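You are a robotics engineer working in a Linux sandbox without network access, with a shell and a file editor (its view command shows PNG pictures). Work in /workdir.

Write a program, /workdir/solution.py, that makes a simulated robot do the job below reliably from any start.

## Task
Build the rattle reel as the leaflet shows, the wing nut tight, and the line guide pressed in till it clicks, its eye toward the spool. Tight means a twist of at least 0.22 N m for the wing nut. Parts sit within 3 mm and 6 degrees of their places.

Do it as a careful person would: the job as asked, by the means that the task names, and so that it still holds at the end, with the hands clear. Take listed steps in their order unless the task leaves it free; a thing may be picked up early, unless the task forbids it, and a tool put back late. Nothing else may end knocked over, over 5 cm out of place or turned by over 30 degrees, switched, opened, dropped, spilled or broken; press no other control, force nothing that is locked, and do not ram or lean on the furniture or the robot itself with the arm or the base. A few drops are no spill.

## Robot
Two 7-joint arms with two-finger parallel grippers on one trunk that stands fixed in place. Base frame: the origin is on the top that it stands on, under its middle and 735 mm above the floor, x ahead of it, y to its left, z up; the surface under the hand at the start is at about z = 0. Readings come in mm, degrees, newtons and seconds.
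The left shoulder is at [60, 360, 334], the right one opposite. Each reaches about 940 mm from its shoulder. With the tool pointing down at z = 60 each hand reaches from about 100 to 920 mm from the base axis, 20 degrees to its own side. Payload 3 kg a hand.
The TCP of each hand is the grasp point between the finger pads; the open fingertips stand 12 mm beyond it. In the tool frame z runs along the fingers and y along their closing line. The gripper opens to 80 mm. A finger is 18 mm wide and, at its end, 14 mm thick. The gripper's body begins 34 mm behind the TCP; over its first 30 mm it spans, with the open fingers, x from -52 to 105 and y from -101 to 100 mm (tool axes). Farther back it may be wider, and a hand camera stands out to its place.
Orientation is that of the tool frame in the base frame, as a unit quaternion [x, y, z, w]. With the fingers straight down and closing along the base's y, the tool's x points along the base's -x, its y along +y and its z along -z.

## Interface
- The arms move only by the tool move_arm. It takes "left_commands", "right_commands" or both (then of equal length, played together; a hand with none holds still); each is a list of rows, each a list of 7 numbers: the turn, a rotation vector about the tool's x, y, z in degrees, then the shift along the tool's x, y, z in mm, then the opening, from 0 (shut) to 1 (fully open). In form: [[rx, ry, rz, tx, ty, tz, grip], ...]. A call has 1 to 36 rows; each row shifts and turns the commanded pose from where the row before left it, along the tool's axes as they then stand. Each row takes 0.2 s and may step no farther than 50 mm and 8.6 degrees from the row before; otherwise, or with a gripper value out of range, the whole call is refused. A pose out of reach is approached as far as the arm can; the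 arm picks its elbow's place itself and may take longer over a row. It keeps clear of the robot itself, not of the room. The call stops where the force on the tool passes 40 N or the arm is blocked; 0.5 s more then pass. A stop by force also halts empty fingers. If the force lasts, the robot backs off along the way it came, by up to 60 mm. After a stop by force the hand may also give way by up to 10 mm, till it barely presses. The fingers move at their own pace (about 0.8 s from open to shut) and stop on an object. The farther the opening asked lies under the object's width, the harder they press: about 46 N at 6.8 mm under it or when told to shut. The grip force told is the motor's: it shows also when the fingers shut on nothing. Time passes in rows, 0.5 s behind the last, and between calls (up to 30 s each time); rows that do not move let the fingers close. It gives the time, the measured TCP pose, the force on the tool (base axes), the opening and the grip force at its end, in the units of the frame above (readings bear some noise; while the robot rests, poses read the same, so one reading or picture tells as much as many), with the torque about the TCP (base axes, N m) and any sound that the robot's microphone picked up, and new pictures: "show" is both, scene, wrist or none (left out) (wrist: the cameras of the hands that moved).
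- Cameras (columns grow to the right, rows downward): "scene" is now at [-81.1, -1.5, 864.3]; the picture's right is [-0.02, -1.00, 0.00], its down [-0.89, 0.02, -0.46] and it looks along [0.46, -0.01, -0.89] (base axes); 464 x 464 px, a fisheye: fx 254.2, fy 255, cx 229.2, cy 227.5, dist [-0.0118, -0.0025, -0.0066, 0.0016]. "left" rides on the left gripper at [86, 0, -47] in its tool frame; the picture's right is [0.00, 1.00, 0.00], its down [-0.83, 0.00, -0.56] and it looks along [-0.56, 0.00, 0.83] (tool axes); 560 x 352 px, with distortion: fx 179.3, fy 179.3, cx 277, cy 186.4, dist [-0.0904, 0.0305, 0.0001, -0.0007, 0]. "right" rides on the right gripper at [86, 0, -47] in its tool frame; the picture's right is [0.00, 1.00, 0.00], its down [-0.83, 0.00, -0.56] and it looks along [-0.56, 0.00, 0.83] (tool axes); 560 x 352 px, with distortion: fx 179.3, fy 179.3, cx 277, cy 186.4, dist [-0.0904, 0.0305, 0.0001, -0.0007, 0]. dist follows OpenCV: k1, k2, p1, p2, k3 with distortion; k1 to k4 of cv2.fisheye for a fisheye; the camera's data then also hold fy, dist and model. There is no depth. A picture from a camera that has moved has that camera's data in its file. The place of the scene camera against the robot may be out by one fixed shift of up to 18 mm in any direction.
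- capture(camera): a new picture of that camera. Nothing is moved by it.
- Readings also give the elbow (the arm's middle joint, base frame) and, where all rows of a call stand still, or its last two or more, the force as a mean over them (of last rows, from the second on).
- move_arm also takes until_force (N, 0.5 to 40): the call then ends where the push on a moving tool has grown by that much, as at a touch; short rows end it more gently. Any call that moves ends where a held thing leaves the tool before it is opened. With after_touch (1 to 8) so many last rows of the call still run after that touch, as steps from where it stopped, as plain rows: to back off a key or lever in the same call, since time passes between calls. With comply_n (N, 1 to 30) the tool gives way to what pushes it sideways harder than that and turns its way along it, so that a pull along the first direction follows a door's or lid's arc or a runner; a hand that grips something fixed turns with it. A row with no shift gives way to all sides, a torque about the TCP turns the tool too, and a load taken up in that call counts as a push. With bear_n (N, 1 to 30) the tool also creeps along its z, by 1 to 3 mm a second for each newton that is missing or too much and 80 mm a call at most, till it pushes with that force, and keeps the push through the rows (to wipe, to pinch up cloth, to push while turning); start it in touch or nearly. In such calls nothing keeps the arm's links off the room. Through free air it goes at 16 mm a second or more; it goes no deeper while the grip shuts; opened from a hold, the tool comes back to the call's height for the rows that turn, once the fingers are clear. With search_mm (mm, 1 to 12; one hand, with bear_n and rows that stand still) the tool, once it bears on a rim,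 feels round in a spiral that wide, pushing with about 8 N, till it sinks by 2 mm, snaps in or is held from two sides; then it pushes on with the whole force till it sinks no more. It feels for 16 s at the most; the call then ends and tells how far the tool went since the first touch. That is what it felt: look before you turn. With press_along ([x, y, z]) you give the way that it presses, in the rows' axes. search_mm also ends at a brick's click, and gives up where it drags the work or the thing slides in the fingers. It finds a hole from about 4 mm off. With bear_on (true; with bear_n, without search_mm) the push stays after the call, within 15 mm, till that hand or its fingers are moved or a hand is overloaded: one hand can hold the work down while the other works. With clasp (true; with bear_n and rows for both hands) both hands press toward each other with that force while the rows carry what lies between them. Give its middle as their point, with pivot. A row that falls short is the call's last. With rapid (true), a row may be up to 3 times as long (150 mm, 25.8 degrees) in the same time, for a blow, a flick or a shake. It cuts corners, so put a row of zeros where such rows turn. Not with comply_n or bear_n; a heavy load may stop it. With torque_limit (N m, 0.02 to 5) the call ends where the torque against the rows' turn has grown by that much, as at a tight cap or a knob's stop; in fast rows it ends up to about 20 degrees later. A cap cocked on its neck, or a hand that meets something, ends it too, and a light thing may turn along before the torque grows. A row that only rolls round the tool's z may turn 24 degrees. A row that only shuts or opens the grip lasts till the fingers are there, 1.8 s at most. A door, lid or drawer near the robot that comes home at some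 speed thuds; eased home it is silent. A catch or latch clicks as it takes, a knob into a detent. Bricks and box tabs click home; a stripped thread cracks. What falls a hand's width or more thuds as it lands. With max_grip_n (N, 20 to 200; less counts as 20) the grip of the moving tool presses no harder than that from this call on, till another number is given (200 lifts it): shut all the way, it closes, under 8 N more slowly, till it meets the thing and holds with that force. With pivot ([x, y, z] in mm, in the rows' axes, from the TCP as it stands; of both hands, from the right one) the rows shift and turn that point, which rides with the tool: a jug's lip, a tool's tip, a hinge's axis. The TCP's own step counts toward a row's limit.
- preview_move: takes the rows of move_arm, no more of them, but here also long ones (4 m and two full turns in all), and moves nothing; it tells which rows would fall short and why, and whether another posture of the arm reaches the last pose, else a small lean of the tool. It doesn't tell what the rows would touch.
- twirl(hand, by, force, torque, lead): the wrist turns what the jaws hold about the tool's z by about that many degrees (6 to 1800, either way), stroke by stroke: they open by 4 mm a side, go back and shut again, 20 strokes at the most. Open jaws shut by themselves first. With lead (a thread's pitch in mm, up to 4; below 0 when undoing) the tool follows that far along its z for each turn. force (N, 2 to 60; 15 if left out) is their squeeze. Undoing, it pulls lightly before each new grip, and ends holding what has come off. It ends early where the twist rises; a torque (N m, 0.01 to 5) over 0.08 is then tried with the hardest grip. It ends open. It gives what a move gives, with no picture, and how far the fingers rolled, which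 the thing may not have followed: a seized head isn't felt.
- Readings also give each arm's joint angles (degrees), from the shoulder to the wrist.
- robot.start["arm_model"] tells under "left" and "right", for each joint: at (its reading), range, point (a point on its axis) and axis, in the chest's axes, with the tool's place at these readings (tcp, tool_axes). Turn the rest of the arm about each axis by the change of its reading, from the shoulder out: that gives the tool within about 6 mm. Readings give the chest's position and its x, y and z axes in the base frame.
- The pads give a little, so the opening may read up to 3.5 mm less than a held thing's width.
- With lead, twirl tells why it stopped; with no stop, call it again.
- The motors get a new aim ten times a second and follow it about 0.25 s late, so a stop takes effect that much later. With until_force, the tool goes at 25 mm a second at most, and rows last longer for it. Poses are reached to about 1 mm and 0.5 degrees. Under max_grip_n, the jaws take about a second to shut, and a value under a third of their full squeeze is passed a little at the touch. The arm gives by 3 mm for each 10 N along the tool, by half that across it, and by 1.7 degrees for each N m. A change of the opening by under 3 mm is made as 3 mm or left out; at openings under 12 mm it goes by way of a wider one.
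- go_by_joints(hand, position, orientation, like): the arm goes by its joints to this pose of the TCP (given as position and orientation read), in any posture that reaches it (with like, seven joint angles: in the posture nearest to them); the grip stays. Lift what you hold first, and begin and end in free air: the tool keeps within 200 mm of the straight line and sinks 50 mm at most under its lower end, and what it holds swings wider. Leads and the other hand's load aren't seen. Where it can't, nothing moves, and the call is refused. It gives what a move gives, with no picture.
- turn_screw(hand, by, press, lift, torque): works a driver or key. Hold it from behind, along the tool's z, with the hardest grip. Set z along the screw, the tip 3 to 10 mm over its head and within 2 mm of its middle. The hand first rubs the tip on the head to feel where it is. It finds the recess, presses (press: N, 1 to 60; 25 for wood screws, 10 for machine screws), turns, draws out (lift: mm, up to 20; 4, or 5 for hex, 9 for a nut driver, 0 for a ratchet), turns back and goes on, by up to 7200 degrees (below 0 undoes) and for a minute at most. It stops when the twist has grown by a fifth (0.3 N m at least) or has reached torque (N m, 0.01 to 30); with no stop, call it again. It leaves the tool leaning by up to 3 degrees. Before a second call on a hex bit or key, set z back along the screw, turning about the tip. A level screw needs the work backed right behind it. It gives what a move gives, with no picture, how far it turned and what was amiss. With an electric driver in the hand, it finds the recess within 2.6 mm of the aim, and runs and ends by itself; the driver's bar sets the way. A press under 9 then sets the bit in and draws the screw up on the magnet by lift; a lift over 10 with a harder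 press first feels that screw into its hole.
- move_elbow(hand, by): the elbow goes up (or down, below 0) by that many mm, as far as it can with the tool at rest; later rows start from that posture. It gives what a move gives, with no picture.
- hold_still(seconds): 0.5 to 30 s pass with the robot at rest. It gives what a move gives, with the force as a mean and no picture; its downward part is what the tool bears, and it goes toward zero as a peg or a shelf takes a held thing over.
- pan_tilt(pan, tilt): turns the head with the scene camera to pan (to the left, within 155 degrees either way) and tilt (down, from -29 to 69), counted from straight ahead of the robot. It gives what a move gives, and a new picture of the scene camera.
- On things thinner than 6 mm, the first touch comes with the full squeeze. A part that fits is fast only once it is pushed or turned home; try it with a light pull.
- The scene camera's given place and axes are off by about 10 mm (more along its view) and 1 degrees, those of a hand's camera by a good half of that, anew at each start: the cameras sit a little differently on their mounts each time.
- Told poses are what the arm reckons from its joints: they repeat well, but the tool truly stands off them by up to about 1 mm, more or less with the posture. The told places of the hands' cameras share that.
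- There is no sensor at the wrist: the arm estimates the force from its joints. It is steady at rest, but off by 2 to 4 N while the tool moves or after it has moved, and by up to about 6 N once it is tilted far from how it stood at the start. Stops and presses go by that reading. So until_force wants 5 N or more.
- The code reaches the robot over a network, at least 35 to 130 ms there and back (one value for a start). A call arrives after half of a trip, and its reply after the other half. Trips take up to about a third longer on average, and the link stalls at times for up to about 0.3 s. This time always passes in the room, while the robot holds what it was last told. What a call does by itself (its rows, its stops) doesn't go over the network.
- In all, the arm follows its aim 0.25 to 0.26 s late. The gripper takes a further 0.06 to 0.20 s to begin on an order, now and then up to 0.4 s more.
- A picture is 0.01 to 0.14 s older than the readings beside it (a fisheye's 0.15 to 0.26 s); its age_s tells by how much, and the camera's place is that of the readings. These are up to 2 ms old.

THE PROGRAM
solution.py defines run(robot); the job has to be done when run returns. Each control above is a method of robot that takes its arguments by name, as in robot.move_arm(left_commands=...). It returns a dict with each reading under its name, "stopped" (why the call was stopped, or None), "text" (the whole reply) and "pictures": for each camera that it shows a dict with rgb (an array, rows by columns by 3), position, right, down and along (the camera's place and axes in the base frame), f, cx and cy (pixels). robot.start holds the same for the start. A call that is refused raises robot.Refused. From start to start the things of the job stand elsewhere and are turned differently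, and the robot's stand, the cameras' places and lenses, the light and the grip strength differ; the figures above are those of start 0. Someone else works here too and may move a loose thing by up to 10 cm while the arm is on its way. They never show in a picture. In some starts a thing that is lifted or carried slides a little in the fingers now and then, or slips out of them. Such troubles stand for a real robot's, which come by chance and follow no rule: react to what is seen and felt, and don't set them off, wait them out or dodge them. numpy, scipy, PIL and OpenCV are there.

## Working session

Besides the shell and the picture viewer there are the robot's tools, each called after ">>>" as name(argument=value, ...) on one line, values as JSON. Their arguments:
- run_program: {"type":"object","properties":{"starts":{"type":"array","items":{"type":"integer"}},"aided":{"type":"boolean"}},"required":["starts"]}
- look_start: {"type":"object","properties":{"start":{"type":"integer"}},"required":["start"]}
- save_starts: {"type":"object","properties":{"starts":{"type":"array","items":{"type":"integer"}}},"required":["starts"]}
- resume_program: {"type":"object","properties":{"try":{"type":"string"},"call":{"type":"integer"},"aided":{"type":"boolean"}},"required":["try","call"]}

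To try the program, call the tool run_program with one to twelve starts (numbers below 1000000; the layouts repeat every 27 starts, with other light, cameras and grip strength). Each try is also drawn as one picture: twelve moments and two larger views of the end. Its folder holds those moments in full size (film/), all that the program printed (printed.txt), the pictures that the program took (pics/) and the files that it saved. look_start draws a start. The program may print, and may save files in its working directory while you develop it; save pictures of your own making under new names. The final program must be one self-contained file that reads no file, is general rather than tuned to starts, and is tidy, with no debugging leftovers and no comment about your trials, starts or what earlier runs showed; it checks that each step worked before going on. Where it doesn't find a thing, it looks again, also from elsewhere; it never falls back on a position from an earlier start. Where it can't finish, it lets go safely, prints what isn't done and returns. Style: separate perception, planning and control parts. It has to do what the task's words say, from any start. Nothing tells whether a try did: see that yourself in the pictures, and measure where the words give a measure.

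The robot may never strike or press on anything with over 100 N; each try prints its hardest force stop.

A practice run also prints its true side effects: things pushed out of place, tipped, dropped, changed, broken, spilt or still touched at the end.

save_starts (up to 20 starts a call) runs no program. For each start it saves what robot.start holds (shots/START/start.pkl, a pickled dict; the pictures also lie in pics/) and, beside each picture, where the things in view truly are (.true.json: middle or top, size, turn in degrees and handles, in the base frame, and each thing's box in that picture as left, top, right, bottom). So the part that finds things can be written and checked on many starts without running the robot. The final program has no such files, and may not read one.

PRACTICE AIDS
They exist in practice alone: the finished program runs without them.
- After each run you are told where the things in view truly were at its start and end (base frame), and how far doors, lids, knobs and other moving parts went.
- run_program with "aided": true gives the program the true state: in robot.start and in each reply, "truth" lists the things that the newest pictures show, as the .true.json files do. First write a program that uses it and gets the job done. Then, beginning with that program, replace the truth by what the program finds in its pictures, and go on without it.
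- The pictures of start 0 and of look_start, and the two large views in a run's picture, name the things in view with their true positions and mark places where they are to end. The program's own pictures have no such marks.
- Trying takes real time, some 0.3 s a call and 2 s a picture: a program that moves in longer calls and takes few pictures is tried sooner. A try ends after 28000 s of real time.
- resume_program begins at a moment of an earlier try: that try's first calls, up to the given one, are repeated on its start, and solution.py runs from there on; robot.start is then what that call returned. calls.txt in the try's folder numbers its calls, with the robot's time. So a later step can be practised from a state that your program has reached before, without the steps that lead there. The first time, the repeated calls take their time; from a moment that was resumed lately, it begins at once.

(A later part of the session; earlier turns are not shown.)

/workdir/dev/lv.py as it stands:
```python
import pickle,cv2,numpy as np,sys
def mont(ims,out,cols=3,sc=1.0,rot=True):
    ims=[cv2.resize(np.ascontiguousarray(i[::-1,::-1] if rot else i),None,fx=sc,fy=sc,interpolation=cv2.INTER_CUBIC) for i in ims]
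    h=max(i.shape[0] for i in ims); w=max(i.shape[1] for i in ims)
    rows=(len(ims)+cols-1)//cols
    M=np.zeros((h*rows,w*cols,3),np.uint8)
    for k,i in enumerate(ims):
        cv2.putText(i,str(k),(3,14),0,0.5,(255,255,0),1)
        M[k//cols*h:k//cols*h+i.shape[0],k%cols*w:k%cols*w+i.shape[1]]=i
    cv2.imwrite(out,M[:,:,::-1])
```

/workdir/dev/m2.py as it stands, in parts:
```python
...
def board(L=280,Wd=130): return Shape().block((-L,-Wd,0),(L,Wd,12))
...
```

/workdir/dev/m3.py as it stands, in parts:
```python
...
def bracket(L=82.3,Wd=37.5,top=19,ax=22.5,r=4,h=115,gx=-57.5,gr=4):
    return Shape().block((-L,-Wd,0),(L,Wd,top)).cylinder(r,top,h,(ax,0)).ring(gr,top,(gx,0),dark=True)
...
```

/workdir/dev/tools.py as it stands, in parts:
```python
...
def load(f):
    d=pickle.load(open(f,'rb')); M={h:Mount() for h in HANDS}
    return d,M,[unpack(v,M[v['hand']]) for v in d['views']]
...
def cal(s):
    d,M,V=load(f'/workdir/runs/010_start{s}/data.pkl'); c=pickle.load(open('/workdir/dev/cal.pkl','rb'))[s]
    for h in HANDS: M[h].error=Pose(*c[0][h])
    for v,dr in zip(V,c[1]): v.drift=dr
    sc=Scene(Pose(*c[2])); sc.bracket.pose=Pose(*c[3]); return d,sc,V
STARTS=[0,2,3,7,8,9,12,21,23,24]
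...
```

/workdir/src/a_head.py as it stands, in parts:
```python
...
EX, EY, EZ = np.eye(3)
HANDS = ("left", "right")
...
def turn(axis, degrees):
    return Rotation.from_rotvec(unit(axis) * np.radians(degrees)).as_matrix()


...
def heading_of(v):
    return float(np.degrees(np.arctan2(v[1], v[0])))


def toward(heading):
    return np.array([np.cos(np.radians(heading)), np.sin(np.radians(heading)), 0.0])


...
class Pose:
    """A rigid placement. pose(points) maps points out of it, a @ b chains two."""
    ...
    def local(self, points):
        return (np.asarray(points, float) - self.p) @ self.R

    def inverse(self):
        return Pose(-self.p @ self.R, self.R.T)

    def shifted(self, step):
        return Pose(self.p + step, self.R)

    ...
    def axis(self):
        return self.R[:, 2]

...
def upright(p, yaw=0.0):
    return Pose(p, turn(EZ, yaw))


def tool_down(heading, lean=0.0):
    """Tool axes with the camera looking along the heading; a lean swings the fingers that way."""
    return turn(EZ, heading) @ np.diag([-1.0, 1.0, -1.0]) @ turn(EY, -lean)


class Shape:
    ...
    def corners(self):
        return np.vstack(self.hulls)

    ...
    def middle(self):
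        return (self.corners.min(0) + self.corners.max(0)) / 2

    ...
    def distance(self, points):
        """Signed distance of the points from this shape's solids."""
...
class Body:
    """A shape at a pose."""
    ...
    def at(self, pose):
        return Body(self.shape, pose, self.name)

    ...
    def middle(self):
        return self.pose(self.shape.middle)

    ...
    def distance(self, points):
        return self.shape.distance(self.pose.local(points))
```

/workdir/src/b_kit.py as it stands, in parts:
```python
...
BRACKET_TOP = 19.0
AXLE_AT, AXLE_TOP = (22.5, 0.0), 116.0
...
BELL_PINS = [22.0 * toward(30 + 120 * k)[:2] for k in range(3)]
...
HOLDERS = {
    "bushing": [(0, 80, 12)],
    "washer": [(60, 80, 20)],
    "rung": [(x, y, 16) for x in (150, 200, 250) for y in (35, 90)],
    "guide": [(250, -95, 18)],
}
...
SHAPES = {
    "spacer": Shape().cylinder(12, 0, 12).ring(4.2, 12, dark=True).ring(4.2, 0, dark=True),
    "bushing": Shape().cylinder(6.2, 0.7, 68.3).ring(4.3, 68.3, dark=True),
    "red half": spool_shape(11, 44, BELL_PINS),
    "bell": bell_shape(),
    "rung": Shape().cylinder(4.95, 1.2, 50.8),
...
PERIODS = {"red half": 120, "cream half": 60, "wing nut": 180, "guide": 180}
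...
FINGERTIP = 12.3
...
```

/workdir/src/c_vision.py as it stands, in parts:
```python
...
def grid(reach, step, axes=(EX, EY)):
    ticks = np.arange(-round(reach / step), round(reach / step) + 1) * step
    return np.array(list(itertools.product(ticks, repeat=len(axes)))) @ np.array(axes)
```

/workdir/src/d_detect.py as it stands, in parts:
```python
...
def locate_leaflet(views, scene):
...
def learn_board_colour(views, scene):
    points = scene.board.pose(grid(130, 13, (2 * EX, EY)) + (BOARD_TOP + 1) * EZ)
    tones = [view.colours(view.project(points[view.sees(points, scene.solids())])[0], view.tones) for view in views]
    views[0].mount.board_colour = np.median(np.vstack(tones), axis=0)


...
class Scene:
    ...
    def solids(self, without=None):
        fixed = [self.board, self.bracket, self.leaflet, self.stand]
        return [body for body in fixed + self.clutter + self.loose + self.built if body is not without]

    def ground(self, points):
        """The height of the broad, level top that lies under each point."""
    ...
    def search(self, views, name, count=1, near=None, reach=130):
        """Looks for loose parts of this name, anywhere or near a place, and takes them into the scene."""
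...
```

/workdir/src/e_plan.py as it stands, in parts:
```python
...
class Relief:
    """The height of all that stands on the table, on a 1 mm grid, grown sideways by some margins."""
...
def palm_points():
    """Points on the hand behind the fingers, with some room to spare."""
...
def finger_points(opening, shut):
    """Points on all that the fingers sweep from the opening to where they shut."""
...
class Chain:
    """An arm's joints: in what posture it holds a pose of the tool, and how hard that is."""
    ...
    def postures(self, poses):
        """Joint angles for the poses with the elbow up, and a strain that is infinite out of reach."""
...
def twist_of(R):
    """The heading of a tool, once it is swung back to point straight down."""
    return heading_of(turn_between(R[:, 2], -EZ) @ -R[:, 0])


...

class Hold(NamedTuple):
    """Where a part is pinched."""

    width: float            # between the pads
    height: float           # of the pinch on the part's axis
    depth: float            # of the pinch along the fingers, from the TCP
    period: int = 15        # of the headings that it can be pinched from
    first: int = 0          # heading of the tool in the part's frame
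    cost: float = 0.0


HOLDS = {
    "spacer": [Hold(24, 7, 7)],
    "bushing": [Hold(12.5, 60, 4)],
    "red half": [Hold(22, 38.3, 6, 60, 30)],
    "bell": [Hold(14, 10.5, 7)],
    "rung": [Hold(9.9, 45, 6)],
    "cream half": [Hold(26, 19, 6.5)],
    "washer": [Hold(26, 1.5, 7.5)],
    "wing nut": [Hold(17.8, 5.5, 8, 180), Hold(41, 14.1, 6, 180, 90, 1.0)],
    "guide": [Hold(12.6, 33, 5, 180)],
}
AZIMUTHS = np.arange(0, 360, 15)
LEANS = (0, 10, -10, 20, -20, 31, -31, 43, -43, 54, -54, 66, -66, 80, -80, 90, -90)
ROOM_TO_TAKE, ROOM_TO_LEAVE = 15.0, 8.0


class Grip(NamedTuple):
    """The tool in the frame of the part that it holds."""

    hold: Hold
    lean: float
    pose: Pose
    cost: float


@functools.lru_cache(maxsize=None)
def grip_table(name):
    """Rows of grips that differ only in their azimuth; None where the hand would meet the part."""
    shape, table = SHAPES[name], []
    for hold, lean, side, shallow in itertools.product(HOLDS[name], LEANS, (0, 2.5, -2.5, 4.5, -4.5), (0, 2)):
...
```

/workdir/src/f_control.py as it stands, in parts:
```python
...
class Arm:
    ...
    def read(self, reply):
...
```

```bash
cd /workdir; python3 - <<'E'
p='src/e_plan.py'; s=open(p).read()
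a=s.index('class Hold(NamedTuple)')
s=s[:a]+'''class Hold(NamedTuple):
    """Where a part is pinched."""

    width: float            # between the pads
    height: float           # of the pinch on the part's axis
    depth: float            # of the pinch along the fingers, from the TCP
    first: float = 0.0      # a heading of the tool, in the part's frame, that it can be pinched from
    period: int = 15        # of these headings
    cost: float = 0.0


# The hubs of the halves have facets, and turn in the fingers unless they are pinched on two of them.
HOLDS = {
    "spacer": [Hold(24, 7, 7)],
    "bushing": [Hold(12.5, 60, 4)],
    "red half": [Hold(22, 38.3, 6, 7.5)],
    "bell": [Hold(14, 10.5, 7)],
    "rung": [Hold(9.9, 45, 6)],
    "cream half": [Hold(26, 19, 6.5, 7.5)],
    "washer": [Hold(26, 1.5, 7.5)],
    "wing nut": [Hold(17.8, 5.5, 8, 0, 180), Hold(41, 14.1, 6, 90, 180, 1.0)],
    "guide": [Hold(12.6, 33, 5, 0, 180)],
}
LEANS = (0, 10, -10, 20, -20, 31, -31, 43, -43, 54, -54, 66, -66, 80, -80, 90, -90)
ROOM_TO_TAKE, ROOM_TO_LEAVE = 15.0, 8.0
TOO_HARD = 14.0


class Grip(NamedTuple):
    """The tool in the frame of the part that it holds."""

    hold: Hold
    lean: float
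    pose: Pose
    cost: float = 0.0


class Goal(NamedTuple):
    """The poses in which a part may be put down, each with a cost."""

    seats: list
    costs: list
    fall: float = 0.0       # how far above the seat it may be let go
    fall_cost: float = 0.1  # for each mm of that
    square: bool = False    # whether the tool has to stand on the part's axis


class Transfer(NamedTuple):
    """One way to take a part to its goal."""

    hand: str
    grip: Grip
    seat: Pose
    fall: float
    cost: float


@functools.lru_cache(maxsize=None)
def grips_of(name):
    """All grips in which only the pads touch the part."""
    grips = []
    for hold, lean, side, shallow in itertools.product(HOLDS[name], LEANS, (0, 2.5, -2.5, 4.5, -4.5), (0, 2)):
        cost = hold.cost + abs(lean) / 25 + (side / 4) ** 2 + 0.3 * shallow
        hand = np.vstack([finger_points(hold.width + ROOM_TO_TAKE, hold.width + 4.4), palm_points()])
        clear = {}
        for heading in np.arange(hold.first, 360, hold.period):
            R = tool_down(heading, lean)
            pose = Pose(hold.height * EZ - R @ [side, 0, hold.depth + shallow], R)
            alike = heading % PERIODS.get(name, hold.period)
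            if alike not in clear:
                clear[alike] = SHAPES[name].distance(pose(hand)).min() > 1.9
            if clear[alike]:
                grips.append(Grip(hold, lean, pose, cost))
    return grips


def room_cost(relief, tool, fingers, fall, fall_cost):
    """What it costs to have the hand so near to things, and how far it is best raised for that."""
    if tool.axis[2] > -0.52 or abs(tool.R[2, 1]) > 0.45:
        return np.inf, 0.0
    rise = np.maximum(relief.rise(tool(fingers))[:3, None] + 0.9, relief.rise(tool(palm_points()))[1:] + 0.5).clip(0)
    cost = np.where(rise <= fall, np.add.outer([1.5, 0.3, 0.0], [1.0, 0.25, 0.0]) + fall_cost * rise, np.inf)
    return cost.min() + 4 * abs(tool.R[2, 1]), rise.ravel()[cost.argmin()]


def efforts(grips, frames, arms, relief, room, fall=0.0, fall_cost=0.0):
    """For each grip on a part in each frame: the tool's axes, each arm's cost, and the fall."""
    tools = [frame @ grip.pose for grip in grips for frame in frames]
    axes = np.array([tool.R.ravel() for tool in tools])
    widths = np.repeat([grip.hold.width for grip in grips], len(frames))

    def groups(*columns):
        return np.unique(np.rint(np.c_[columns] + 0.123), axis=0, return_index=True, return_inverse=True)[1:]

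    firsts, group = groups(20 * axes, [3 * tool.p for tool in tools], widths)
    near, falls = np.array([room_cost(relief, tools[k], finger_points(widths[k] + room, widths[k]), fall, fall_cost)
                            for k in firsts])[group.ravel()].T
    costs, usable = np.tile(near, (len(arms), 1)), np.flatnonzero(np.isfinite(near))
    if len(usable):
        firsts, group = groups(20 * axes[usable], [frames[k % len(frames)].p for k in usable])
        poses = [tools[k].shifted(height * EZ) for height in (0, 90) for k in usable[firsts]]
        for cost, arm in zip(costs, arms):
            joints, strain = arm.chain.postures(poses)
            cost[usable] += (2 * strain + np.abs(joints[:, 6] - arm.joints[6]) / 500).reshape(2, -1).max(0)[group.ravel()]
    shape = (len(grips), len(frames))
    return axes.reshape(*shape, 9), costs.reshape(-1, *shape), falls.reshape(shape)


class Choices:
    """The ways to take a part to a goal, ranked by the room for the hand and the ease of the arm."""

    def __init__(self, part, goal, scene, arms, grip=None, most=None):
        """With a grip, the part is in the hand of the one arm already; most limits the grips tried."""
        self.part, self.goal, self.arms = part, goal, arms
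        relief = Relief(scene.solids(without=part))
        if grip is None:
            grips = [g for g in grips_of(part.name) if not goal.square or g.lean == g.hold.cost == 0]
            picks = efforts(grips, [part.pose], arms, relief, ROOM_TO_TAKE)[1][:, :, 0]
            picks += np.add.outer([0.6 * arm.parked for arm in arms], [g.cost for g in grips])
        else:
            grips, picks = [grip], np.zeros((1, 1))
        kept = np.argsort(picks.min(0))[:max((picks.min(0) < TOO_HARD).sum(), 1)][:most]
        self.grips, self.picks = [grips[k] for k in kept], picks[:, kept]
        self.pick_axes = np.array([(part.pose.R @ g.pose.R).ravel() for g in self.grips])
        self.place_axes, self.places, self.falls = efforts(self.grips, goal.seats, arms, relief, ROOM_TO_LEAVE,
                                                           goal.fall, goal.fall_cost)
        self.places += goal.costs

    def best(self):
        total = self.picks[:, :, None] + self.places
        a, g, s = np.unravel_index(total.argmin(), total.shape)
        if total[a, g, s] < TOO_HARD:
            return Transfer(self.arms[a].hand, self.grips[g], self.goal.seats[s], self.falls[g, s], total[a, g, s])
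        return None

    def reject(self, transfer, placing):
        """Rules out the pick or the placing of this transfer, and makes those like it dearer."""
        frame, axes, costs = ((transfer.seat, self.place_axes, self.places) if placing else
                              (self.part.pose, self.pick_axes, self.picks))
        gaps = np.degrees(np.linalg.norm(axes - (frame.R @ transfer.grip.pose.R).ravel(), axis=-1)) / np.sqrt(2)
        costs[[arm.hand for arm in self.arms].index(transfer.hand)] += np.where(gaps < 3, np.inf, 3 * np.exp(-(gaps / 40) ** 2))


def resting(shape, place, R):
    """The pose of a shape that is turned so, with its middle over the place and its lowest point on it."""
    body = Body(shape, Pose(place - R @ shape.middle, R))
    return body.pose.shifted((place[2] - body.lowest) * EZ)


def free_spots(part, scene, arms, count):
    """Level places on the board or the bracket with room round them, within easy reach of both arms."""
    relief = Relief(scene.solids(without=part))
    spots = scene.board.pose(grid(120, 10, (2 * EX, EY)))
    spots[:, 2] = scene.ground(spots)
    foot = np.hypot(*part.shape.corners[:, :2].T).max()
    round_about = np.array([r * toward(a) for r in np.linspace(0, 1, 6) for a in range(0, 360, 20)])
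    spots = np.array([spot for spot in spots
                      if np.linalg.norm(spot - part.middle) > 40 and spot[2] < 40
                      and np.ptp(scene.ground(spot + 0.9 * foot * round_about)) < 1
                      and relief.rise(spot + (part.shape.radius + 12) * round_about)[2] < 1]).reshape(-1, 3)
    if not len(spots):
        return []
    costs = np.linalg.norm(spots - scene.board.pose.p, axis=1) / 300
    for arm in arms:
        poses = [Pose(spot + 70 * EZ, tool_down(heading_of(spot - arm.chain.shoulder))) for spot in spots]
        costs += np.minimum(arm.chain.postures(poses)[1], 3)
    chosen = []
    for spot in spots[np.argsort(costs)]:
        if len(chosen) < count and all(np.linalg.norm(spot - other) > 55 for other in chosen):
            chosen.append(spot)
    return chosen


def goal_aside(part, scene, arms):
    """Places to put a part down for a new grip: on its foot, or tipped so little that it drops onto it."""
    tilts = {0: 0.0}
    if part.pose.tilt > 45:
        tilts[round(part.pose.tilt)] = 7.0
        if part.shape.middle[2] < 12:
            tilts.update({14: 0.3, 27: 1.0, 37: 4.0})
    spots = free_spots(part, scene, arms, 4 if len(tilts) == 1 else 9)
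    stances = [(turn(EZ, yaw) @ turn(EX, tilt), tilts[tilt]) for tilt in tilts for yaw in range(0, 360, 30)]
    return Goal([resting(part.shape, spot, R) for spot in spots for R, _ in stances],
                [0.15 * k + cost for k in range(len(spots)) for _, cost in stances], fall=3.0, fall_cost=0.3)
'''
open(p,'w').write(s)
E
cat > dev/t_plan.py <<'E'
from tools import *
import time
start=pickle.load(open(glob.glob('/workdir/shots/*/start.pkl')[0],'rb'))
class A: pass
arms=[]
for h in HANDS:
    a=A(); a.chain=Chain(start,h); a.joints=np.array(start[h+'_joint angles']); a.parked=False; a.hand=h; arms.append(a)
def G(seat,period=15,**k): 
    S=[seat@Pose(R=turn(EZ,y)) for y in range(0,360,period)]; return Goal(S,[0]*len(S),**k)
def show(n,T,part,t):
    pk=part.pose@T.grip.pose; pl=T.seat@T.grip.pose
    print('  %-10s %.1fs cost %.1f %s w%.0f lean %d pad %s fall %.0f hd %.0f -> %.0f tilt %.0f -> %.0f'%(n,time.time()-t,T.cost,T.hand,T.grip.hold.width,T.grip.lean,T.grip.pose.local([0,0,T.grip.hold.height])[::2].round(1),T.fall,twist_of(pk.R),twist_of(pl.R),part.pose.tilt,T.seat.tilt),part.pose.p.round(),T.seat.p.round())
for s in ([int(a) for a in sys.argv[1:]] or STARTS):
    f='/workdir/dev/scene%d.pkl'%s; d,sc,V=cal(s)
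    if not os.path.exists(f):
        S=[v for v in V if v.meta['kind']=='survey']
        for h in HANDS: learn_board_colour([v for v in S if v.meta['hand']==h],sc)
        locate_leaflet(S,sc)
        sc.loose=[Body(SHAPES[n],sc.board.pose@Pose(p),n) for n,ps in HOLDERS.items() for p in ps]
        for n,c in (('red half',1),('cream half',1),('bell',3),('spacer',1),('wing nut',1)): sc.search(S,n,c)
        pickle.dump(([(b.name,b.pose.p,b.pose.R) for b in sc.loose],(sc.leaflet.pose.p,sc.leaflet.pose.R)),open(f,'wb'))
    L,lf=pickle.load(open(f,'rb')); sc.loose=[Body(SHAPES[n],Pose(p,R),n) for n,p,R in L]; sc.leaflet.pose=Pose(*lf)
    ax=sc.bracket.pose@Pose([*AXLE_AT,BRACKET_TOP]); red=ax@Pose([0,0,12])
    steps=[('spacer',G(ax,15,fall=75,fall_cost=0.01)),('red half',G(red,120,fall=16,fall_cost=0.03))]+[('bell',G(red@Pose([*BELL_PINS[k],12]),fall=8)) for k in (2,1,0)]+[('cream half',G(ax@Pose([0,0,56]),60)),('wing nut',G(ax@Pose([0,0,84]),square=True))]
    print('start',s)
    for n,g in steps:
        part=[b for b in sc.loose if b.name==n][0]
        for k in range(4):
            t=time.time(); T=Choices(part,g,sc,arms).best()
            if T is not None:
                if T.cost>5 or k: show(n,T,part,t)
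                break
            T2=Choices(part,goal_aside(part,sc,arms),sc,arms,most=40).best()
            if T2 is None: print('  ',n,'NONE',part.pose.p,part.pose.tilt); break
            show('aside '+n,T2,part,t); part.pose=T2.seat if T2.seat.tilt>45 else upright([*T2.seat.p[:2],sc.ground(T2.seat.p[None])[0]],T2.seat.yaw)
        sc.loose.remove(part); sc.built.append(part.at(T.seat if T else g.seats[0]))
E
cd dev; (python3 t_plan.py 0 2 3 7 8 > o1.txt 2>&1 &  python3 t_plan.py 9 12 21 23 24 > o2.txt 2>&1; wait); cat o1.txt o2.txt
```

```text
start 0
   red half NONE [ 178.71 -247.74    9.74] 10.49666357173618
  aside bell 2.0s cost 0.5 right w14 lean 0 pad [0. 7.] fall 0 hd -16 -> 45 tilt 0 -> 0 [ 469. -466.    0.] [291. -83.  13.]
  bell       0.7s cost 2.3 left w14 lean -10 pad [2.5 7. ] fall 0 hd -45 -> -135 tilt 0 -> 0 [291. -83.  13.] [ 288. -231.   56.]
  wing nut   0.4s cost 5.4 right w18 lean 0 pad [0. 8.] fall 0 hd -55 -> 60 tilt 4 -> 0 [ 497. -428.    1.] [ 304. -216.  116.]
start 2
  aside bell 0.8s cost 12.4 left w14 lean 90 pad [2.5 7. ] fall 0 hd -138 -> -60 tilt 96 -> 96 [ 286. -345.   10.] [290. -74.  22.]
  aside bell 0.8s cost 8.7 right w14 lean -90 pad [-2.5  7. ] fall 1 hd 120 -> 120 tilt 96 -> 37 [290. -74.  22.] [ 326. -127.   18.]
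  bell       0.5s cost 2.7 left w14 lean -10 pad [2.5 7. ] fall 0 hd -135 -> -135 tilt 0 -> 0 [ 326. -127.   13.] [ 290. -230.   57.]
  aside wing nut 0.6s cost 1.5 right w41 lean 0 pad [0. 6.] fall 0 hd 47 -> 60 tilt 0 -> 0 [ 598. -259.   13.] [322. -25.  13.]
  aside wing nut 0.8s cost 1.6 right w41 lean 0 pad [0. 6.] fall 0 hd 60 -> 60 tilt 0 -> 0 [322. -25.  13.] [393. -68.  13.]
  aside wing nut 1.0s cost 1.6 right w41 lean 0 pad [0. 6.] fall 0 hd 60 -> 60 tilt 0 -> 0 [393. -68.  13.] [322. -25.  13.]
  aside wing nut 0.9s cost 1.6 right w41 lean 0 pad [0. 6.] fall 0 hd 60 -> 60 tilt 0 -> 0 [322. -25.  13.] [393. -68.  13.]
start 3
  aside bell 0.8s cost 5.5 right w14 lean -80 pad [-2.5  9. ] fall 0 hd 132 -> 120 tilt 97 -> 27 [ 586. -313.    9.] [ 325. -129.   17.]
  bell       0.5s cost 2.9 left w14 lean -10 pad [2.5 9. ] fall 0 hd -135 -> -135 tilt 0 -> 0 [ 325. -129.   13.] [ 289. -231.   57.]
  aside wing nut 1.2s cost 1.8 left w41 lean -10 pad [0. 6.] fall 0 hd 10 -> -60 tilt 0 -> 0 [ 153. -182.   13.] [278. -69.  13.]
  aside wing nut 0.8s cost 1.5 left w41 lean 0 pad [0. 6.] fall 0 hd -60 -> -30 tilt 0 -> 0 [278. -69.  13.] [235. -54.  13.]
  wing nut   0.1s cost 0.5 left w18 lean 0 pad [0. 8.] fall 0 hd -120 -> -30 tilt 0 -> 0 [235. -54.  13.] [ 304. -216.  117.]
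start 7
  red half   0.1s cost 10.4 left w22 lean -10 pad [4.5 8. ] fall 8 hd -25 -> -8 tilt 9 -> 0 [ 227. -309.    9.] [ 305. -215.   44.]
  aside bell 0.8s cost 6.3 right w14 lean -80 pad [-2.5  9. ] fall 0 hd 174 -> 120 tilt 97 -> 27 [ 335. -446.    9.] [ 325. -129.   17.]
  bell       0.5s cost 3.4 left w14 lean -10 pad [4.5 7. ] fall 0 hd 135 -> -120 tilt 0 -> 0 [ 325. -129.   13.] [ 289. -231.   56.]
  aside wing nut 0.6s cost 3.3 left w41 lean 10 pad [-2.5  6. ] fall 0 hd 0 -> -60 tilt 1 -> 0 [ 410. -304.   12.] [278. -68.  13.]
  aside wing nut 1.2s cost 1.5 left w41 lean 0 pad [0. 6.] fall 0 hd -60 -> -30 tilt 0 -> 0 [278. -68.  13.] [236. -54.  13.]
  wing nut   0.1s cost 0.5 left w18 lean 0 pad [0. 8.] fall 0 hd -120 -> -30 tilt 0 -> 0 [236. -54.  13.] [ 305. -215.  116.]
start 8
  aside bell 1.6s cost 0.4 right w14 lean 0 pad [0. 7.] fall 0 hd 45 -> 45 tilt 0 -> 0 [ 651. -296.    0.] [291. -83.  13.]
  bell       0.7s cost 2.2 left w14 lean -10 pad [2.5 9. ] fall 0 hd -30 -> -135 tilt 0 -> 0 [291. -83.  13.] [ 288. -231.   56.]
   wing nut NONE [ 222.58 -296.87   13.23] 122.11617767360814
start 9
  red half   2.1s cost 13.3 left w22 lean 10 pad [-4.5  8. ] fall 8 hd -69 -> -82 tilt 9 -> 0 [ 126. -200.    9.] [ 304. -215.   44.]
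  aside bell 2.0s cost 0.6 right w14 lean 0 pad [0. 7.] fall 0 hd 13 -> 120 tilt 0 -> 0 [ 376. -476.    0.] [292. -83.  13.]
  bell       0.7s cost 1.6 left w14 lean -10 pad [2.5 7. ] fall 0 hd -30 -> -135 tilt 0 -> 0 [292. -83.  13.] [ 289. -231.   56.]
  aside wing nut 1.1s cost 1.6 left w18 lean -10 pad [-0. 10.] fall 0 hd -42 -> -60 tilt 0 -> 0 [ 250. -364.    1.] [278. -69.  13.]
  wing nut   0.1s cost 0.4 left w18 lean 0 pad [0. 8.] fall 0 hd -60 -> -30 tilt 0 -> 0 [278. -69.  13.] [ 304. -215.  116.]
start 12
  cream half 0.1s cost 12.6 left w26 lean 10 pad [2.5 8.5] fall 0 hd -168 -> -53 tilt 9 -> 0 [ 216. -307.    8.] [ 305. -215.   89.]
  aside wing nut 0.8s cost 2.1 right w41 lean -10 pad [2.5 6. ] fall 0 hd -40 -> 120 tilt 0 -> 0 [ 645. -257.    0.] [278. -68.  14.]
  aside wing nut 0.8s cost 1.5 left w41 lean 0 pad [0. 6.] fall 0 hd -60 -> -30 tilt 0 -> 0 [278. -68.  14.] [235. -54.  14.]
  wing nut   0.1s cost 0.5 left w18 lean 0 pad [0. 8.] fall 0 hd -120 -> -30 tilt 0 -> 0 [235. -54.  14.] [ 305. -215.  117.]
start 21
  aside bell 0.7s cost 13.0 left w14 lean 80 pad [2.5 9. ] fall 0 hd 47 -> 150 tilt 97 -> 97 [ 246. -362.    9.] [299. -86.  22.]
  aside bell 0.7s cost 12.2 left w14 lean -90 pad [-2.5  9. ] fall 0 hd -30 -> -150 tilt 97 -> 97 [299. -86.  22.] [ 320. -136.   22.]
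  aside bell 0.6s cost 9.7 right w14 lean -90 pad [-2.5  9. ] fall 0 hd -150 -> 90 tilt 97 -> 37 [ 320. -136.   22.] [306. -91.  18.]
  bell       0.6s cost 2.6 left w14 lean -10 pad [2.5 7. ] fall 0 hd 15 -> -135 tilt 0 -> 0 [306. -91.  13.] [ 289. -230.   57.]
   wing nut NONE [ 353.97 -303.07   13.17] 0.2522631947659664
start 23
  red half   0.1s cost 9.1 left w22 lean 10 pad [-4.5  8. ] fall 8 hd -167 -> -82 tilt 11 -> 0 [ 225. -289.   11.] [ 304. -215.   45.]
  aside bell 1.2s cost 2.1 right w14 lean -20 pad [-0.  7.] fall 0 hd -137 -> 105 tilt 0 -> 0 [ 494. -334.   13.] [291. -82.  13.]
  bell       0.7s cost 2.3 left w14 lean -10 pad [2.5 7. ] fall 0 hd -45 -> -135 tilt 0 -> 0 [291. -82.  13.] [ 289. -231.   57.]
   wing nut NONE [ 573.84 -324.74    3.48] 22.222834729253577
start 24
   bell NONE [ 387.02 -455.73    8.4 ] 97.06441334188408
  bell       0.5s cost 5.3 left w14 lean 10 pad [0. 9.] fall 6 hd -169 -> -180 tilt 0 -> 0 [ 240. -265.   13.] [ 325. -220.   57.]
  aside wing nut 0.8s cost 2.8 right w41 lean -20 pad [0. 6.] fall 0 hd -101 -> 120 tilt 13 -> 0 [ 482. -466.    0.] [277. -68.  13.]
  aside wing nut 0.7s cost 1.9 left w41 lean 0 pad [0. 6.] fall 0 hd -60 -> -90 tilt 0 -> 0 [277. -68.  13.] [319. -25.  13.]
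  wing nut   0.1s cost 0.6 left w18 lean 0 pad [0. 8.] fall 0 hd -0 -> -30 tilt 0 -> 0 [319. -25.  13.] [ 304. -215.  117.]
```

```bash
cd /workdir; python3 - <<'E'
p='src/e_plan.py'; s=open(p).read()
s=s.replace('"bell": [Hold(14, 10.5, 7)],','"bell": [Hold(14, 10.5, 7), Hold(16.2, 10.5, 7, cost=1.0)],')
open(p,'w').write(s)
E
cd dev; cat > t2.py <<'E'
exec(open('t_plan.py').read().split('for s in ([')[0])
def scene(s):
    d,sc,V=cal(s); L,lf=pickle.load(open('/workdir/dev/scene%d.pkl'%s,'rb')); sc.loose=[Body(SHAPES[n],Pose(p,R),n) for n,p,R in L]; sc.leaflet.pose=Pose(*lf); return sc
def why(s,name,k=0,n=4):
    sc=scene(s); part=[b for b in sc.loose if b.name==name][k]; rel=Relief(sc.solids(part)); Gs=grips_of(name)
    print(s,name,sc.board.pose.local(part.pose.p),part.pose.p,'tilt',part.pose.tilt,'yaw',part.pose.yaw,'grips',len(Gs))
    room=np.array([room_cost(rel,part.pose@g.pose,finger_points(g.hold.width+15,g.hold.width),0,0)[0] for g in Gs]); print('   room ok',np.isfinite(room).sum())
    E=efforts(Gs,[part.pose],arms,rel,15)[1][:,:,0]; tot=E+[g.cost for g in Gs]
    for i in np.argsort(tot.ravel())[:n]:
        a,j=np.unravel_index(i,tot.shape); g=Gs[j]; t=part.pose@g.pose
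        print('   ',HANDS[a],'w',g.hold.width,'lean',g.lean,g.pose.local([0,0,g.hold.height])[::2],'hd %.0f'%twist_of(t.R),'grip %.1f room %.1f strain %.1f'%(g.cost,room[j],E[a,j]-room[j]))
if __name__=='__main__':
    print(sorted({(g.lean,round(twist_of(g.pose.R)%120,1),*g.pose.local([0,0,g.hold.height])[::2].round(1).tolist()) for g in grips_of('red half') if g.pose.local([0,0,g.hold.height])[2]>7}))
    why(0,'red half'); why(9,'red half'); why(12,'cream half'); why(21,'wing nut'); why(23,'wing nut'); why(8,'wing nut'); why(24,'bell',0)
E
python3 t2.py
```

```text
[(-80, 22.5, -4.5, 8.0), (-80, 22.5, -2.5, 8.0), (-80, 22.5, 0.0, 8.0), (-80, 22.5, 2.5, 8.0), (-80, 22.5, 4.5, 8.0), (-80, 37.5, -4.5, 8.0), (-80, 37.5, -2.5, 8.0), (-80, 37.5, 0.0, 8.0), (-80, 37.5, 2.5, 8.0), (-80, 37.5, 4.5, 8.0), (-10, 22.5, 4.5, 8.0), (-10, 37.5, 4.5, 8.0), (-10, 82.5, -4.5, 8.0), (-10, 97.5, -4.5, 8.0), (0, 22.5, 4.5, 8.0), (0, 37.5, 4.5, 8.0), (0, 82.5, -4.5, 8.0), (0, 97.5, -4.5, 8.0), (10, 22.5, 4.5, 8.0), (10, 37.5, 4.5, 8.0), (10, 82.5, -4.5, 8.0), (10, 97.5, -4.5, 8.0), (80, 82.5, -4.5, 8.0), (80, 82.5, -2.5, 8.0), (80, 82.5, -0.0, 8.0), (80, 82.5, 2.5, 8.0), (80, 82.5, 4.5, 8.0), (80, 97.5, -4.5, 8.0), (80, 97.5, -2.5, 8.0), (80, 97.5, -0.0, 8.0), (80, 97.5, 2.5, 8.0), (80, 97.5, 4.5, 8.0), (90, 82.5, -0.0, 8.0), (90, 82.5, 2.5, 8.0), (90, 82.5, 4.5, 8.0), (90, 97.5, -0.0, 8.0), (90, 97.5, 2.5, 8.0), (90, 97.5, 4.5, 8.0)]
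0 red half [ -43.65 -155.97    8.7 ] [ 178.71 -247.74    9.74] tilt 10.49666357173618 yaw 88.41024911440768 grips 138
   room ok 7
    left w 22 lean 10 [-4.5  8. ] hd -174 grip 2.3 room 0.5 strain 21.5
    left w 22 lean 10 [4.5 6. ] hd -130 grip 1.7 room 0.1 strain 24.6
    left w 22 lean 10 [4.5 8. ] hd -130 grip 2.3 room 0.1 strain 24.6
    left w 22 lean 10 [4.5 6. ] hd -115 grip 1.7 room 0.2 strain 26.2
9 red half [-114.27 -159.84    7.99] [ 126.36 -200.2     9.05] tilt 9.360969769312122 yaw 89.74634903838977 grips 138
   room ok 15
    left w 22 lean 10 [-4.5  8. ] hd -69 grip 2.3 room 0.6 strain 10.1
    left w 22 lean -10 [4.5 8. ] hd 111 grip 2.3 room 0.6 strain 10.4
    left w 22 lean 10 [4.5 6. ] hd -113 grip 1.7 room 0.2 strain 11.5
    left w 22 lean 10 [4.5 8. ] hd -113 grip 2.3 room 0.2 strain 11.5
12 cream half [  25.21 -172.65    6.71] [ 215.91 -307.16    8.3 ] tilt 8.840921872481907 yaw 18.45529300331521 grips 216
   room ok 50
    left w 26 lean 10 [2.5 8.5] hd -168 grip 1.4 room 0.4 strain 10.8
    left w 26 lean 10 [2.5 8.5] hd -153 grip 1.4 room 0.2 strain 11.3
    left w 26 lean 10 [2.5 8.5] hd 177 grip 1.4 room 0.5 strain 11.3
    left w 26 lean 10 [4.5 8.5] hd -168 grip 2.3 room 0.4 strain 10.8
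21 wing nut [120.39 -72.24  11.92] [ 353.97 -303.07   13.17] tilt 0.2522631947659664 yaw 129.94304096917878 grips 680
   room ok 4
    left w 17.8 lean -20 [-2.5 10. ] hd 130 grip 1.8 room 0.3 strain 0.4
    left w 17.8 lean -10 [-0. 10.] hd 130 grip 1.0 room 1.0 strain 0.5
    left w 17.8 lean -10 [ 2.5 10. ] hd 130 grip 1.4 room 1.0 strain 0.5
    left w 17.8 lean -20 [-4.5 10. ] hd 130 grip 2.7 room 0.3 strain 0.4
23 wing nut [291.26  68.61   2.49] [ 573.84 -324.74    3.48] tilt 22.222834729253577 yaw -67.41040433987529 grips 680
   room ok 0
    left w 17.8 lean 0 [0. 8.] hd -67 grip 0.0 room inf strain nan
    left w 17.8 lean 0 [0. 8.] hd 113 grip 0.0 room inf strain nan
    left w 17.8 lean 0 [ 0. 10.] hd -67 grip 0.6 room inf strain nan
    left w 17.8 lean 0 [ 0. 10.] hd 113 grip 0.6 room inf strain nan
8 wing nut [  22.39 -159.81   12.3 ] [ 222.58 -296.87   13.23] tilt 122.11617767360814 yaw -57.562071333505536 grips 680
   room ok 0
    left w 17.8 lean 0 [0. 8.] hd -58 grip 0.0 room inf strain nan
    left w 17.8 lean 0 [0. 8.] hd 122 grip 0.0 room inf strain nan
    left w 17.8 lean 0 [ 0. 10.] hd -58 grip 0.6 room inf strain nan
    left w 17.8 lean 0 [ 0. 10.] hd 122 grip 0.6 room inf strain nan
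24 bell [ 251.98 -156.58    7.27] [ 387.02 -455.73    8.4 ] tilt 97.06441334188408 yaw 17.09036507083009 grips 5808
   room ok 0
    left w 14 lean 0 [0. 7.] hd 17 grip 0.0 room inf strain nan
    left w 14 lean 0 [0. 7.] hd 32 grip 0.0 room inf strain nan
    left w 14 lean 0 [0. 7.] hd 47 grip 0.0 room inf strain nan
    left w 14 lean 0 [0. 7.] hd 62 grip 0.0 room inf strain nan/workdir/dev/t2.py:11: RuntimeWarning: invalid value encountered in scalar subtract
  print('   ',HANDS[a],'w',g.hold.width,'lean',g.lean,g.pose.local([0,0,g.hold.height])[::2],'hd %.0f'%twist_of(t.R),'grip %.1f room %.1f strain %.1f'%(g.cost,room[j],E[a,j]-room[j]))
```

```bash
cd /workdir; python3 - <<'E'
p='src/e_plan.py'; s=open(p).read()
a=s.index('class Hold(NamedTuple)'); b=s.index('def room_cost(')
s=s[:a]+'''class Hold(NamedTuple):
    """Where a part is pinched to be fitted."""

    width: float            # between the pads
    height: float           # of the pinch on the part's axis
    depth: float            # of the pinch along the fingers, from the TCP
    first: float = 0.0      # a heading of the tool, in the part's frame, that it can be pinched from
    period: int = 15        # of these headings


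# The hubs of the halves have facets, and turn in the fingers unless they are pinched on two of them.
HOLDS = {
    "spacer": Hold(24, 7, 7),
    "bushing": Hold(12.5, 60, 4),
    "red half": Hold(22, 38.5, 6, 7.5),
    "bell": Hold(14, 10.5, 7),
    "rung": Hold(9.9, 45, 6),
    "cream half": Hold(26, 20, 6.5, 7.5),
    "washer": Hold(26, 1.5, 7.5),
    "wing nut": Hold(17.8, 5.8, 8, 0, 180),
    "guide": Hold(12.6, 33, 5, 0, 180),
}
LEANS = (0, 10, -10, 20, -20, 31, -31, 43, -43, 54, -54, 66, -66)
ROOM_TO_TAKE, ROOM_TO_LEAVE = 14.0, 8.0
TOO_HARD = 14.0


class Grip(NamedTuple):
    """The tool and the middle of the pinch, in the frame of the part that is held."""

    pose: Pose
    pinch: np.ndarray
    width: float
    cost: float = 0.0


class Goal(NamedTuple):
    """The poses in which a part may be put down, each with a cost."""

    seats: list
    costs: list
    fall: float = 0.0       # how far above the seat it may be let go
    fall_cost: float = 0.1  # for each mm of that
    square: bool = False    # whether the tool has to stand on the part's axis


class Transfer(NamedTuple):
    """One way to take a part to its goal."""

    hand: str
    grip: Grip
    seat: Pose
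    fall: float
    cost: float


@functools.lru_cache(maxsize=None)
def fitting_grips(name):
    """All grips by the part's hold in which only the pads touch it."""
    hold, grips = HOLDS[name], []
    hand = np.vstack([finger_points(hold.width + ROOM_TO_TAKE, hold.width + 3.6), palm_points()])
    for lean, side, shallow in itertools.product(LEANS, (0, 2.5, -2.5, 4.5, -4.5, 6, -6), (0, 2)):
        clear = {}
        for heading in np.arange(hold.first, 360, hold.period):
            R = tool_down(heading, lean)
            pose = Pose(hold.height * EZ - R @ [side, 0, hold.depth + shallow], R)
            alike = heading % PERIODS.get(name, hold.period)
            if alike not in clear:
                clear[alike] = SHAPES[name].distance(pose(hand)).min() > 1.45
            if clear[alike]:
                grips.append(Grip(pose, hold.height * EZ, hold.width, abs(lean) / 25 + (side / 4) ** 2 + 0.3 * shallow))
    return grips


def rough_grips(part):
    """Pinches of any two opposite spots of a small part as it lies: enough to shift it or stand it up."""
    skin, grips = part.pose(part.shape.skin(1.3)), []
    first = part.pose.yaw % 15 if part.pose.tilt > 10 or part.name in PERIODS else 0.0
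    for heading, lean in itertools.product(first + np.arange(0, 360, 15), (0, 15, -15, 33, -30, -44)):
        R = tool_down(heading, lean)
        points = (skin - part.middle) @ R
        for x, z in itertools.product(np.arange(-18, 19, 2.0), np.arange(-20, -2, 1.5)):
            tip = part.middle[2] + R[2] @ [x, 0, z + FINGERTIP] - 9 * abs(R[2, 0])
            if 1 < tip - part.lowest < 2.6 or 12.5 < tip - part.lowest < 14.1:
                between = points[(np.abs(points[:, 0] - x) < 9.5) & (points[:, 2] - z < FINGERTIP + 0.5)] - [x, 0, z]
                pinch = opposite_spots(between)
                if pinch is not None:
                    middle, width = pinch
                    tool = Pose(part.middle + R @ [x, middle[1], z], R)
                    rim = min(9 - abs(middle[0]), FINGERTIP - middle[2], 6.0)
                    lever = np.linalg.norm((tool(middle * [1, 0, 1]) - part.middle)[:2])
                    cost = 2.5 + abs(lean) / 40 + (6 - rim) ** 2 / 6 + lever / 10
                    grips.append(Grip(part.pose.inverse() @ tool, part.pose.local(tool(middle * [1, 0, 1])), width, cost))
    return grips


def opposite_spots(points):
    """Where pads that close along y meet the points, if they do so opposite each other: (middle, width)."""
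    if len(points) < 30:
        return None
    low, high = points[:, 1].min(), points[:, 1].max()
    on_pad = points[(np.abs(points[:, 0]) < 6.5) & (points[:, 2] < FINGERTIP - 2.3) & (points[:, 2] > -4)]
    sides = [on_pad[np.abs(on_pad[:, 1] - y) < 0.35] for y in (low, high)]
    if not all(len(side) for side in sides) or high - low > 50:
        return None
    gaps = np.linalg.norm((sides[0][:, None] - sides[1])[:, :, ::2], axis=2)
    if gaps.min() > 4.5:
        return None
    k, m = np.nonzero(gaps < gaps.min() + 1)
    return (sides[0][k] + sides[1][m]).mean(0) / 2, round(high - low)


'''+s[b:]
s=s.replace("grip.hold.width for grip","grip.width for grip")
a=s.index('class Choices:'); b=s.index('    def best(self)')
s=s[:a]+'''class Choices:
    """The ways to take a part to a goal, ranked by the room for the hand and the ease of the arm."""

    def __init__(self, part, goal, scene, arms, grips, most=None, held=False):
        """most limits the grips that are tried at the goal; held says that the part is in the hand already."""
        self.part, self.goal, self.arms = part, goal, arms
        relief = Relief(scene.solids(without=part))
        self.pick_axes, picks, _ = efforts(grips, [part.pose], arms, relief, ROOM_TO_TAKE)
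        picks = picks[:, :, 0] + np.add.outer([0.6 * arm.parked for arm in arms], [grip.cost for grip in grips])
        picks = np.zeros_like(picks) if held else picks
        kept = np.argsort(picks.min(0))[:max((picks.min(0) < TOO_HARD).sum(), 1)]
        if most:
            firsts = np.unique(np.rint(8 * self.pick_axes[kept, 0]), axis=0, return_index=True)[1]
            kept = kept[np.sort(firsts)][:most]
        self.grips, self.picks, self.pick_axes = [grips[k] for k in kept], picks[:, kept], self.pick_axes[kept, 0]
        self.place_axes, self.places, self.falls = efforts(self.grips, goal.seats, arms, relief, ROOM_TO_LEAVE,
                                                           goal.fall, goal.fall_cost)
        self.places += goal.costs

'''+s[b:]
s=s.replace('''

def resting(shape''','''
    def avoid(self, seat):
        """Makes this seat, and those like it, dearer."""
        for k, other in enumerate(self.goal.seats):
            gap = np.linalg.norm(other.p - seat.p) / 40 + np.linalg.norm(other.R - seat.R)
            self.places[:, :, k] += np.inf if other is seat else 2 * np.exp(-gap ** 2)


def resting(shape''')
s=s.replace("""    costs = np.linalg.norm(spots - scene.board.pose.p, axis=1) / 300
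""","""    costs = np.array([max(relief.rise(spot + 110 * round_about)[0] - 35, 0) / 60 for spot in spots])
""")
s+='''

def plan(part, goal, scene, arms, detours=2):
    """Choices that take the part to the goal, or else aside to where it can be taken from; or None."""
    grips = fitting_grips(part.name)
    square = [grip for grip in grips if np.hypot(*grip.pose([0, 0, -100])[:2]) < 1]
    direct = Choices(part, goal, scene, arms, square if goal.square else grips)
    best = direct.best()
    if not detours or best and best.cost < 0.6 * TOO_HARD:
        return direct if best else None
    aside, start = goal_aside(part, scene, arms), part.pose
    if aside.seats:
        rough = rough_grips(part) if part.shape.radius < 40 else []
        aside = Choices(part, aside, scene, arms, grips + rough, most=60)
        for _ in range(6):
            transfer = aside.best()
            if transfer is None or best and transfer.cost > best.cost - 2:
                break
            lying = transfer.seat.tilt > 45
            foot = [*transfer.seat.p[:2], part.at(transfer.seat).lowest]
            part.pose = transfer.seat if lying else upright(foot, transfer.seat.yaw)
            onward = plan(part, goal, scene, arms, detours - 1 if lying else 0)
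            part.pose = start
            if onward:
                return aside
            aside.avoid(transfer.seat)
    return direct if best else None
'''
open(p,'w').write(s)
p='dev/t_plan.py'; s=open(p).read()
s=s.replace("T.grip.hold.width,T.grip.lean,T.grip.pose.local([0,0,T.grip.hold.height])","T.grip.width,np.degrees(np.arcsin(-pk.R[2,0])),T.grip.pose.local(T.grip.pinch)")
a=s.index("        for k in range(4):")
s=s[:a]+'''        if n=='wing nut': sc.loose=[b for b in sc.loose if b.name in('wing nut','guide')]
        for k in range(4):
            t=time.time(); C=plan(part,g,sc,arms); T=None
            if C is None: print('  ',n,'NONE',part.pose.p,part.pose.tilt,time.time()-t); break
            T=C.best()
            if C.goal is g:
                if T.cost>5 or k: show(n,T,part,t)
                break
            show('aside '+n,T,part,t); part.pose=T.seat if T.seat.tilt>45 else upright([*T.seat.p[:2],sc.ground(T.seat.p[None])[0]],T.seat.yaw)
        sc.loose.remove(part); sc.built.append(part.at(T.seat if T else g.seats[0]))
'''
open(p,'w').write(s)
E
cd dev; (python3 t_plan.py 0 2 3 7 8 > o1.txt 2>&1 &  python3 t_plan.py 9 12 21 23 24 > o2.txt 2>&1; wait); cat o1.txt o2.txt
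```

```text
start 0
  aside bell 4.9s cost 0.1 right w14 lean 0 pad [0. 7.] fall 0 hd -16 -> 105 tilt 0 -> 0 [ 469. -466.    0.] [291. -55.  13.]
  bell       1.0s cost 2.3 left w14 lean -9 pad [2.5 7. ] fall 0 hd -0 -> -135 tilt 0 -> 0 [291. -55.  13.] [ 288. -231.   56.]
  wing nut   0.2s cost 5.4 right w18 lean -3 pad [0. 8.] fall 0 hd -55 -> 60 tilt 4 -> 0 [ 497. -428.    1.] [ 304. -216.  116.]
start 2
  aside bell 34.9s cost 10.7 left w14 lean 0 pad [4.5 6.7] fall 0 hd -138 -> -90 tilt 96 -> 96 [ 286. -345.   10.] [273.  19.  22.]
  aside bell 34.3s cost 10.2 left w17 lean -44 pad [-3.3  8.3] fall 2 hd -90 -> -60 tilt 96 -> 37 [273.  19.  22.] [256. -56.  18.]
  bell       1.2s cost 2.3 left w14 lean -10 pad [2.5 7. ] fall 0 hd -0 -> -135 tilt 0 -> 0 [256. -56.  13.] [ 290. -230.   57.]
  aside wing nut 1.9s cost 2.9 right w41 lean 0 pad [-4.  -0.3] fall 0 hd 47 -> 90 tilt 0 -> 0 [ 598. -259.   13.] [202.  -3.  13.]
  wing nut   0.1s cost 0.6 left w18 lean 0 pad [0. 8.] fall 0 hd 180 -> -30 tilt 0 -> 0 [202.  -3.  13.] [ 306. -215.  117.]
start 3
  aside bell 3.7s cost 7.3 right w14 lean -43 pad [-2.   9.6] fall 0 hd -48 -> 150 tilt 97 -> 27 [ 586. -313.    9.] [189. -49.  17.]
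  bell       1.2s cost 2.2 left w14 lean -10 pad [2.5 9. ] fall 0 hd -0 -> -135 tilt 0 -> 0 [189. -49.  13.] [ 289. -231.   57.]
  aside wing nut 2.5s cost 1.9 left w18 lean 10 pad [-2.5 10. ] fall 0 hd -80 -> -90 tilt 0 -> 0 [ 153. -182.   13.] [200.  -5.  13.]
  wing nut   0.1s cost 0.4 left w18 lean 0 pad [0. 8.] fall 0 hd -90 -> -30 tilt 0 -> 0 [200.  -5.  13.] [ 304. -216.  117.]
start 7
  aside bell 16.3s cost 10.9 right w21 lean -14 pad [-1.9  7.6] fall 0 hd 54 -> 0 tilt 97 -> 97 [ 335. -446.    9.] [267. -40.  21.]
  aside bell 21.2s cost 10.1 right w21 lean 0 pad [1.7 6.7] fall 0 hd -15 -> 135 tilt 97 -> 97 [267. -40.  21.] [ 433. -205.   21.]
  aside bell 3.7s cost 6.7 left w14 lean 14 pad [-5.4  9.5] fall 0 hd -90 -> -150 tilt 97 -> 27 [ 433. -205.   21.] [268. -49.  17.]
  bell       1.2s cost 2.3 left w14 lean -9 pad [2.5 7. ] fall 0 hd -0 -> -135 tilt 0 -> 0 [268. -49.  13.] [ 289. -231.   56.]
  aside wing nut 2.2s cost 4.1 right w4 lean 0 pad [3.7 7.7] fall 0 hd 91 -> 90 tilt 1 -> 0 [ 410. -304.   12.] [200.  -5.  13.]
  wing nut   0.1s cost 0.4 left w18 lean 0 pad [0. 8.] fall 0 hd -90 -> -30 tilt 0 -> 0 [200.  -5.  13.] [ 305. -215.  116.]
start 8
  aside bell 4.7s cost 0.0 right w14 lean 0 pad [0. 7.] fall 0 hd 30 -> 90 tilt 0 -> 0 [ 651. -296.    0.] [291. -55.  13.]
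  bell       1.0s cost 2.1 left w14 lean -10 pad [2.5 9. ] fall 0 hd 0 -> -135 tilt 0 -> 0 [291. -55.  13.] [ 288. -231.   56.]
   wing nut NONE [ 222.58 -296.87   13.23] 122.11617767360814 1.5757782459259033
start 9
  aside bell 4.6s cost 0.2 right w14 lean 0 pad [0. 7.] fall 0 hd -2 -> 45 tilt 0 -> 0 [ 376. -476.    0.] [ 441. -302.   13.]
  bell       0.7s cost 1.8 left w14 lean -10 pad [2.5 7. ] fall 0 hd -135 -> -135 tilt 0 -> 0 [ 441. -302.   13.] [ 289. -231.   56.]
  aside wing nut 2.5s cost 1.4 left w18 lean -9 pad [ 0. 10.] fall 0 hd -42 -> -0 tilt 0 -> 0 [ 250. -364.    1.] [200.  -5.  13.]
  wing nut   0.1s cost 0.6 left w18 lean 0 pad [0. 8.] fall 0 hd 180 -> -30 tilt 0 -> 0 [200.  -5.  13.] [ 304. -215.  116.]
start 12
  aside wing nut 2.3s cost 1.8 right w18 lean 10 pad [-2.5 10. ] fall 0 hd 50 -> 90 tilt 0 -> 0 [ 645. -257.    0.] [200.  -5.  14.]
  wing nut   0.1s cost 0.4 left w18 lean 0 pad [0. 8.] fall 0 hd -90 -> -30 tilt 0 -> 0 [200.  -5.  14.] [ 305. -215.  117.]
start 21
   bell NONE [ 245.96 -362.13    9.04] 97.20521129643485 34.516608476638794
  aside wing nut 2.0s cost 2.2 right w18 lean -20 pad [-2.5 10. ] fall 0 hd -50 -> 90 tilt 0 -> 0 [ 354. -303.   13.] [200.  -4.  13.]
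  wing nut   0.1s cost 0.4 left w18 lean 0 pad [0. 8.] fall 0 hd -90 -> -30 tilt 0 -> 0 [200.  -4.  13.] [ 305. -215.  117.]
start 23
  aside bell 3.9s cost 1.9 right w14 lean -20 pad [-0.  7.] fall 0 hd -137 -> 105 tilt 0 -> 0 [ 494. -334.   13.] [291. -54.  13.]
  bell       1.0s cost 2.3 left w14 lean -10 pad [2.5 7. ] fall 0 hd 15 -> -135 tilt 0 -> 0 [291. -54.  13.] [ 289. -231.   57.]
  aside wing nut 2.1s cost 4.6 right w4 lean -14 pad [4.2 7. ] fall 0 hd -67 -> 90 tilt 22 -> 0 [ 574. -325.    3.] [200.  -4.  13.]
  wing nut   0.1s cost 0.4 left w18 lean 0 pad [0. 8.] fall 0 hd -90 -> -30 tilt 0 -> 0 [200.  -4.  13.] [ 304. -215.  117.]
start 24
  aside bell 8.4s cost 10.3 right w21 lean 0 pad [-4.1  6.8] fall 0 hd 47 -> 90 tilt 97 -> 97 [ 387. -456.    8.] [213. -35.  22.]
  aside bell 5.9s cost 6.9 right w14 lean 14 pad [-5.4  9.5] fall 0 hd 150 -> 60 tilt 97 -> 27 [213. -35.  22.] [237. -79.  17.]
  bell       1.1s cost 2.3 left w14 lean -10 pad [2.5 7. ] fall 0 hd -0 -> -135 tilt 0 -> 0 [237. -79.  13.] [ 288. -230.   57.]
  bell       0.7s cost 5.3 left w14 lean 10 pad [0. 9.] fall 6 hd -169 -> -180 tilt 0 -> 0 [ 240. -265.   13.] [ 325. -220.   57.]
  aside wing nut 1.8s cost 5.3 right w13 lean 0 pad [-2.5  7.9] fall 0 hd -71 -> 89 tilt 13 -> 0 [ 482. -466.    0.] [199.  -4.  13.]
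  wing nut   0.1s cost 0.3 left w18 lean 0 pad [0. 8.] fall 0 hd -30 -> -30 tilt 0 -> 0 [199.  -4.  13.] [ 304. -215.  117.]
```

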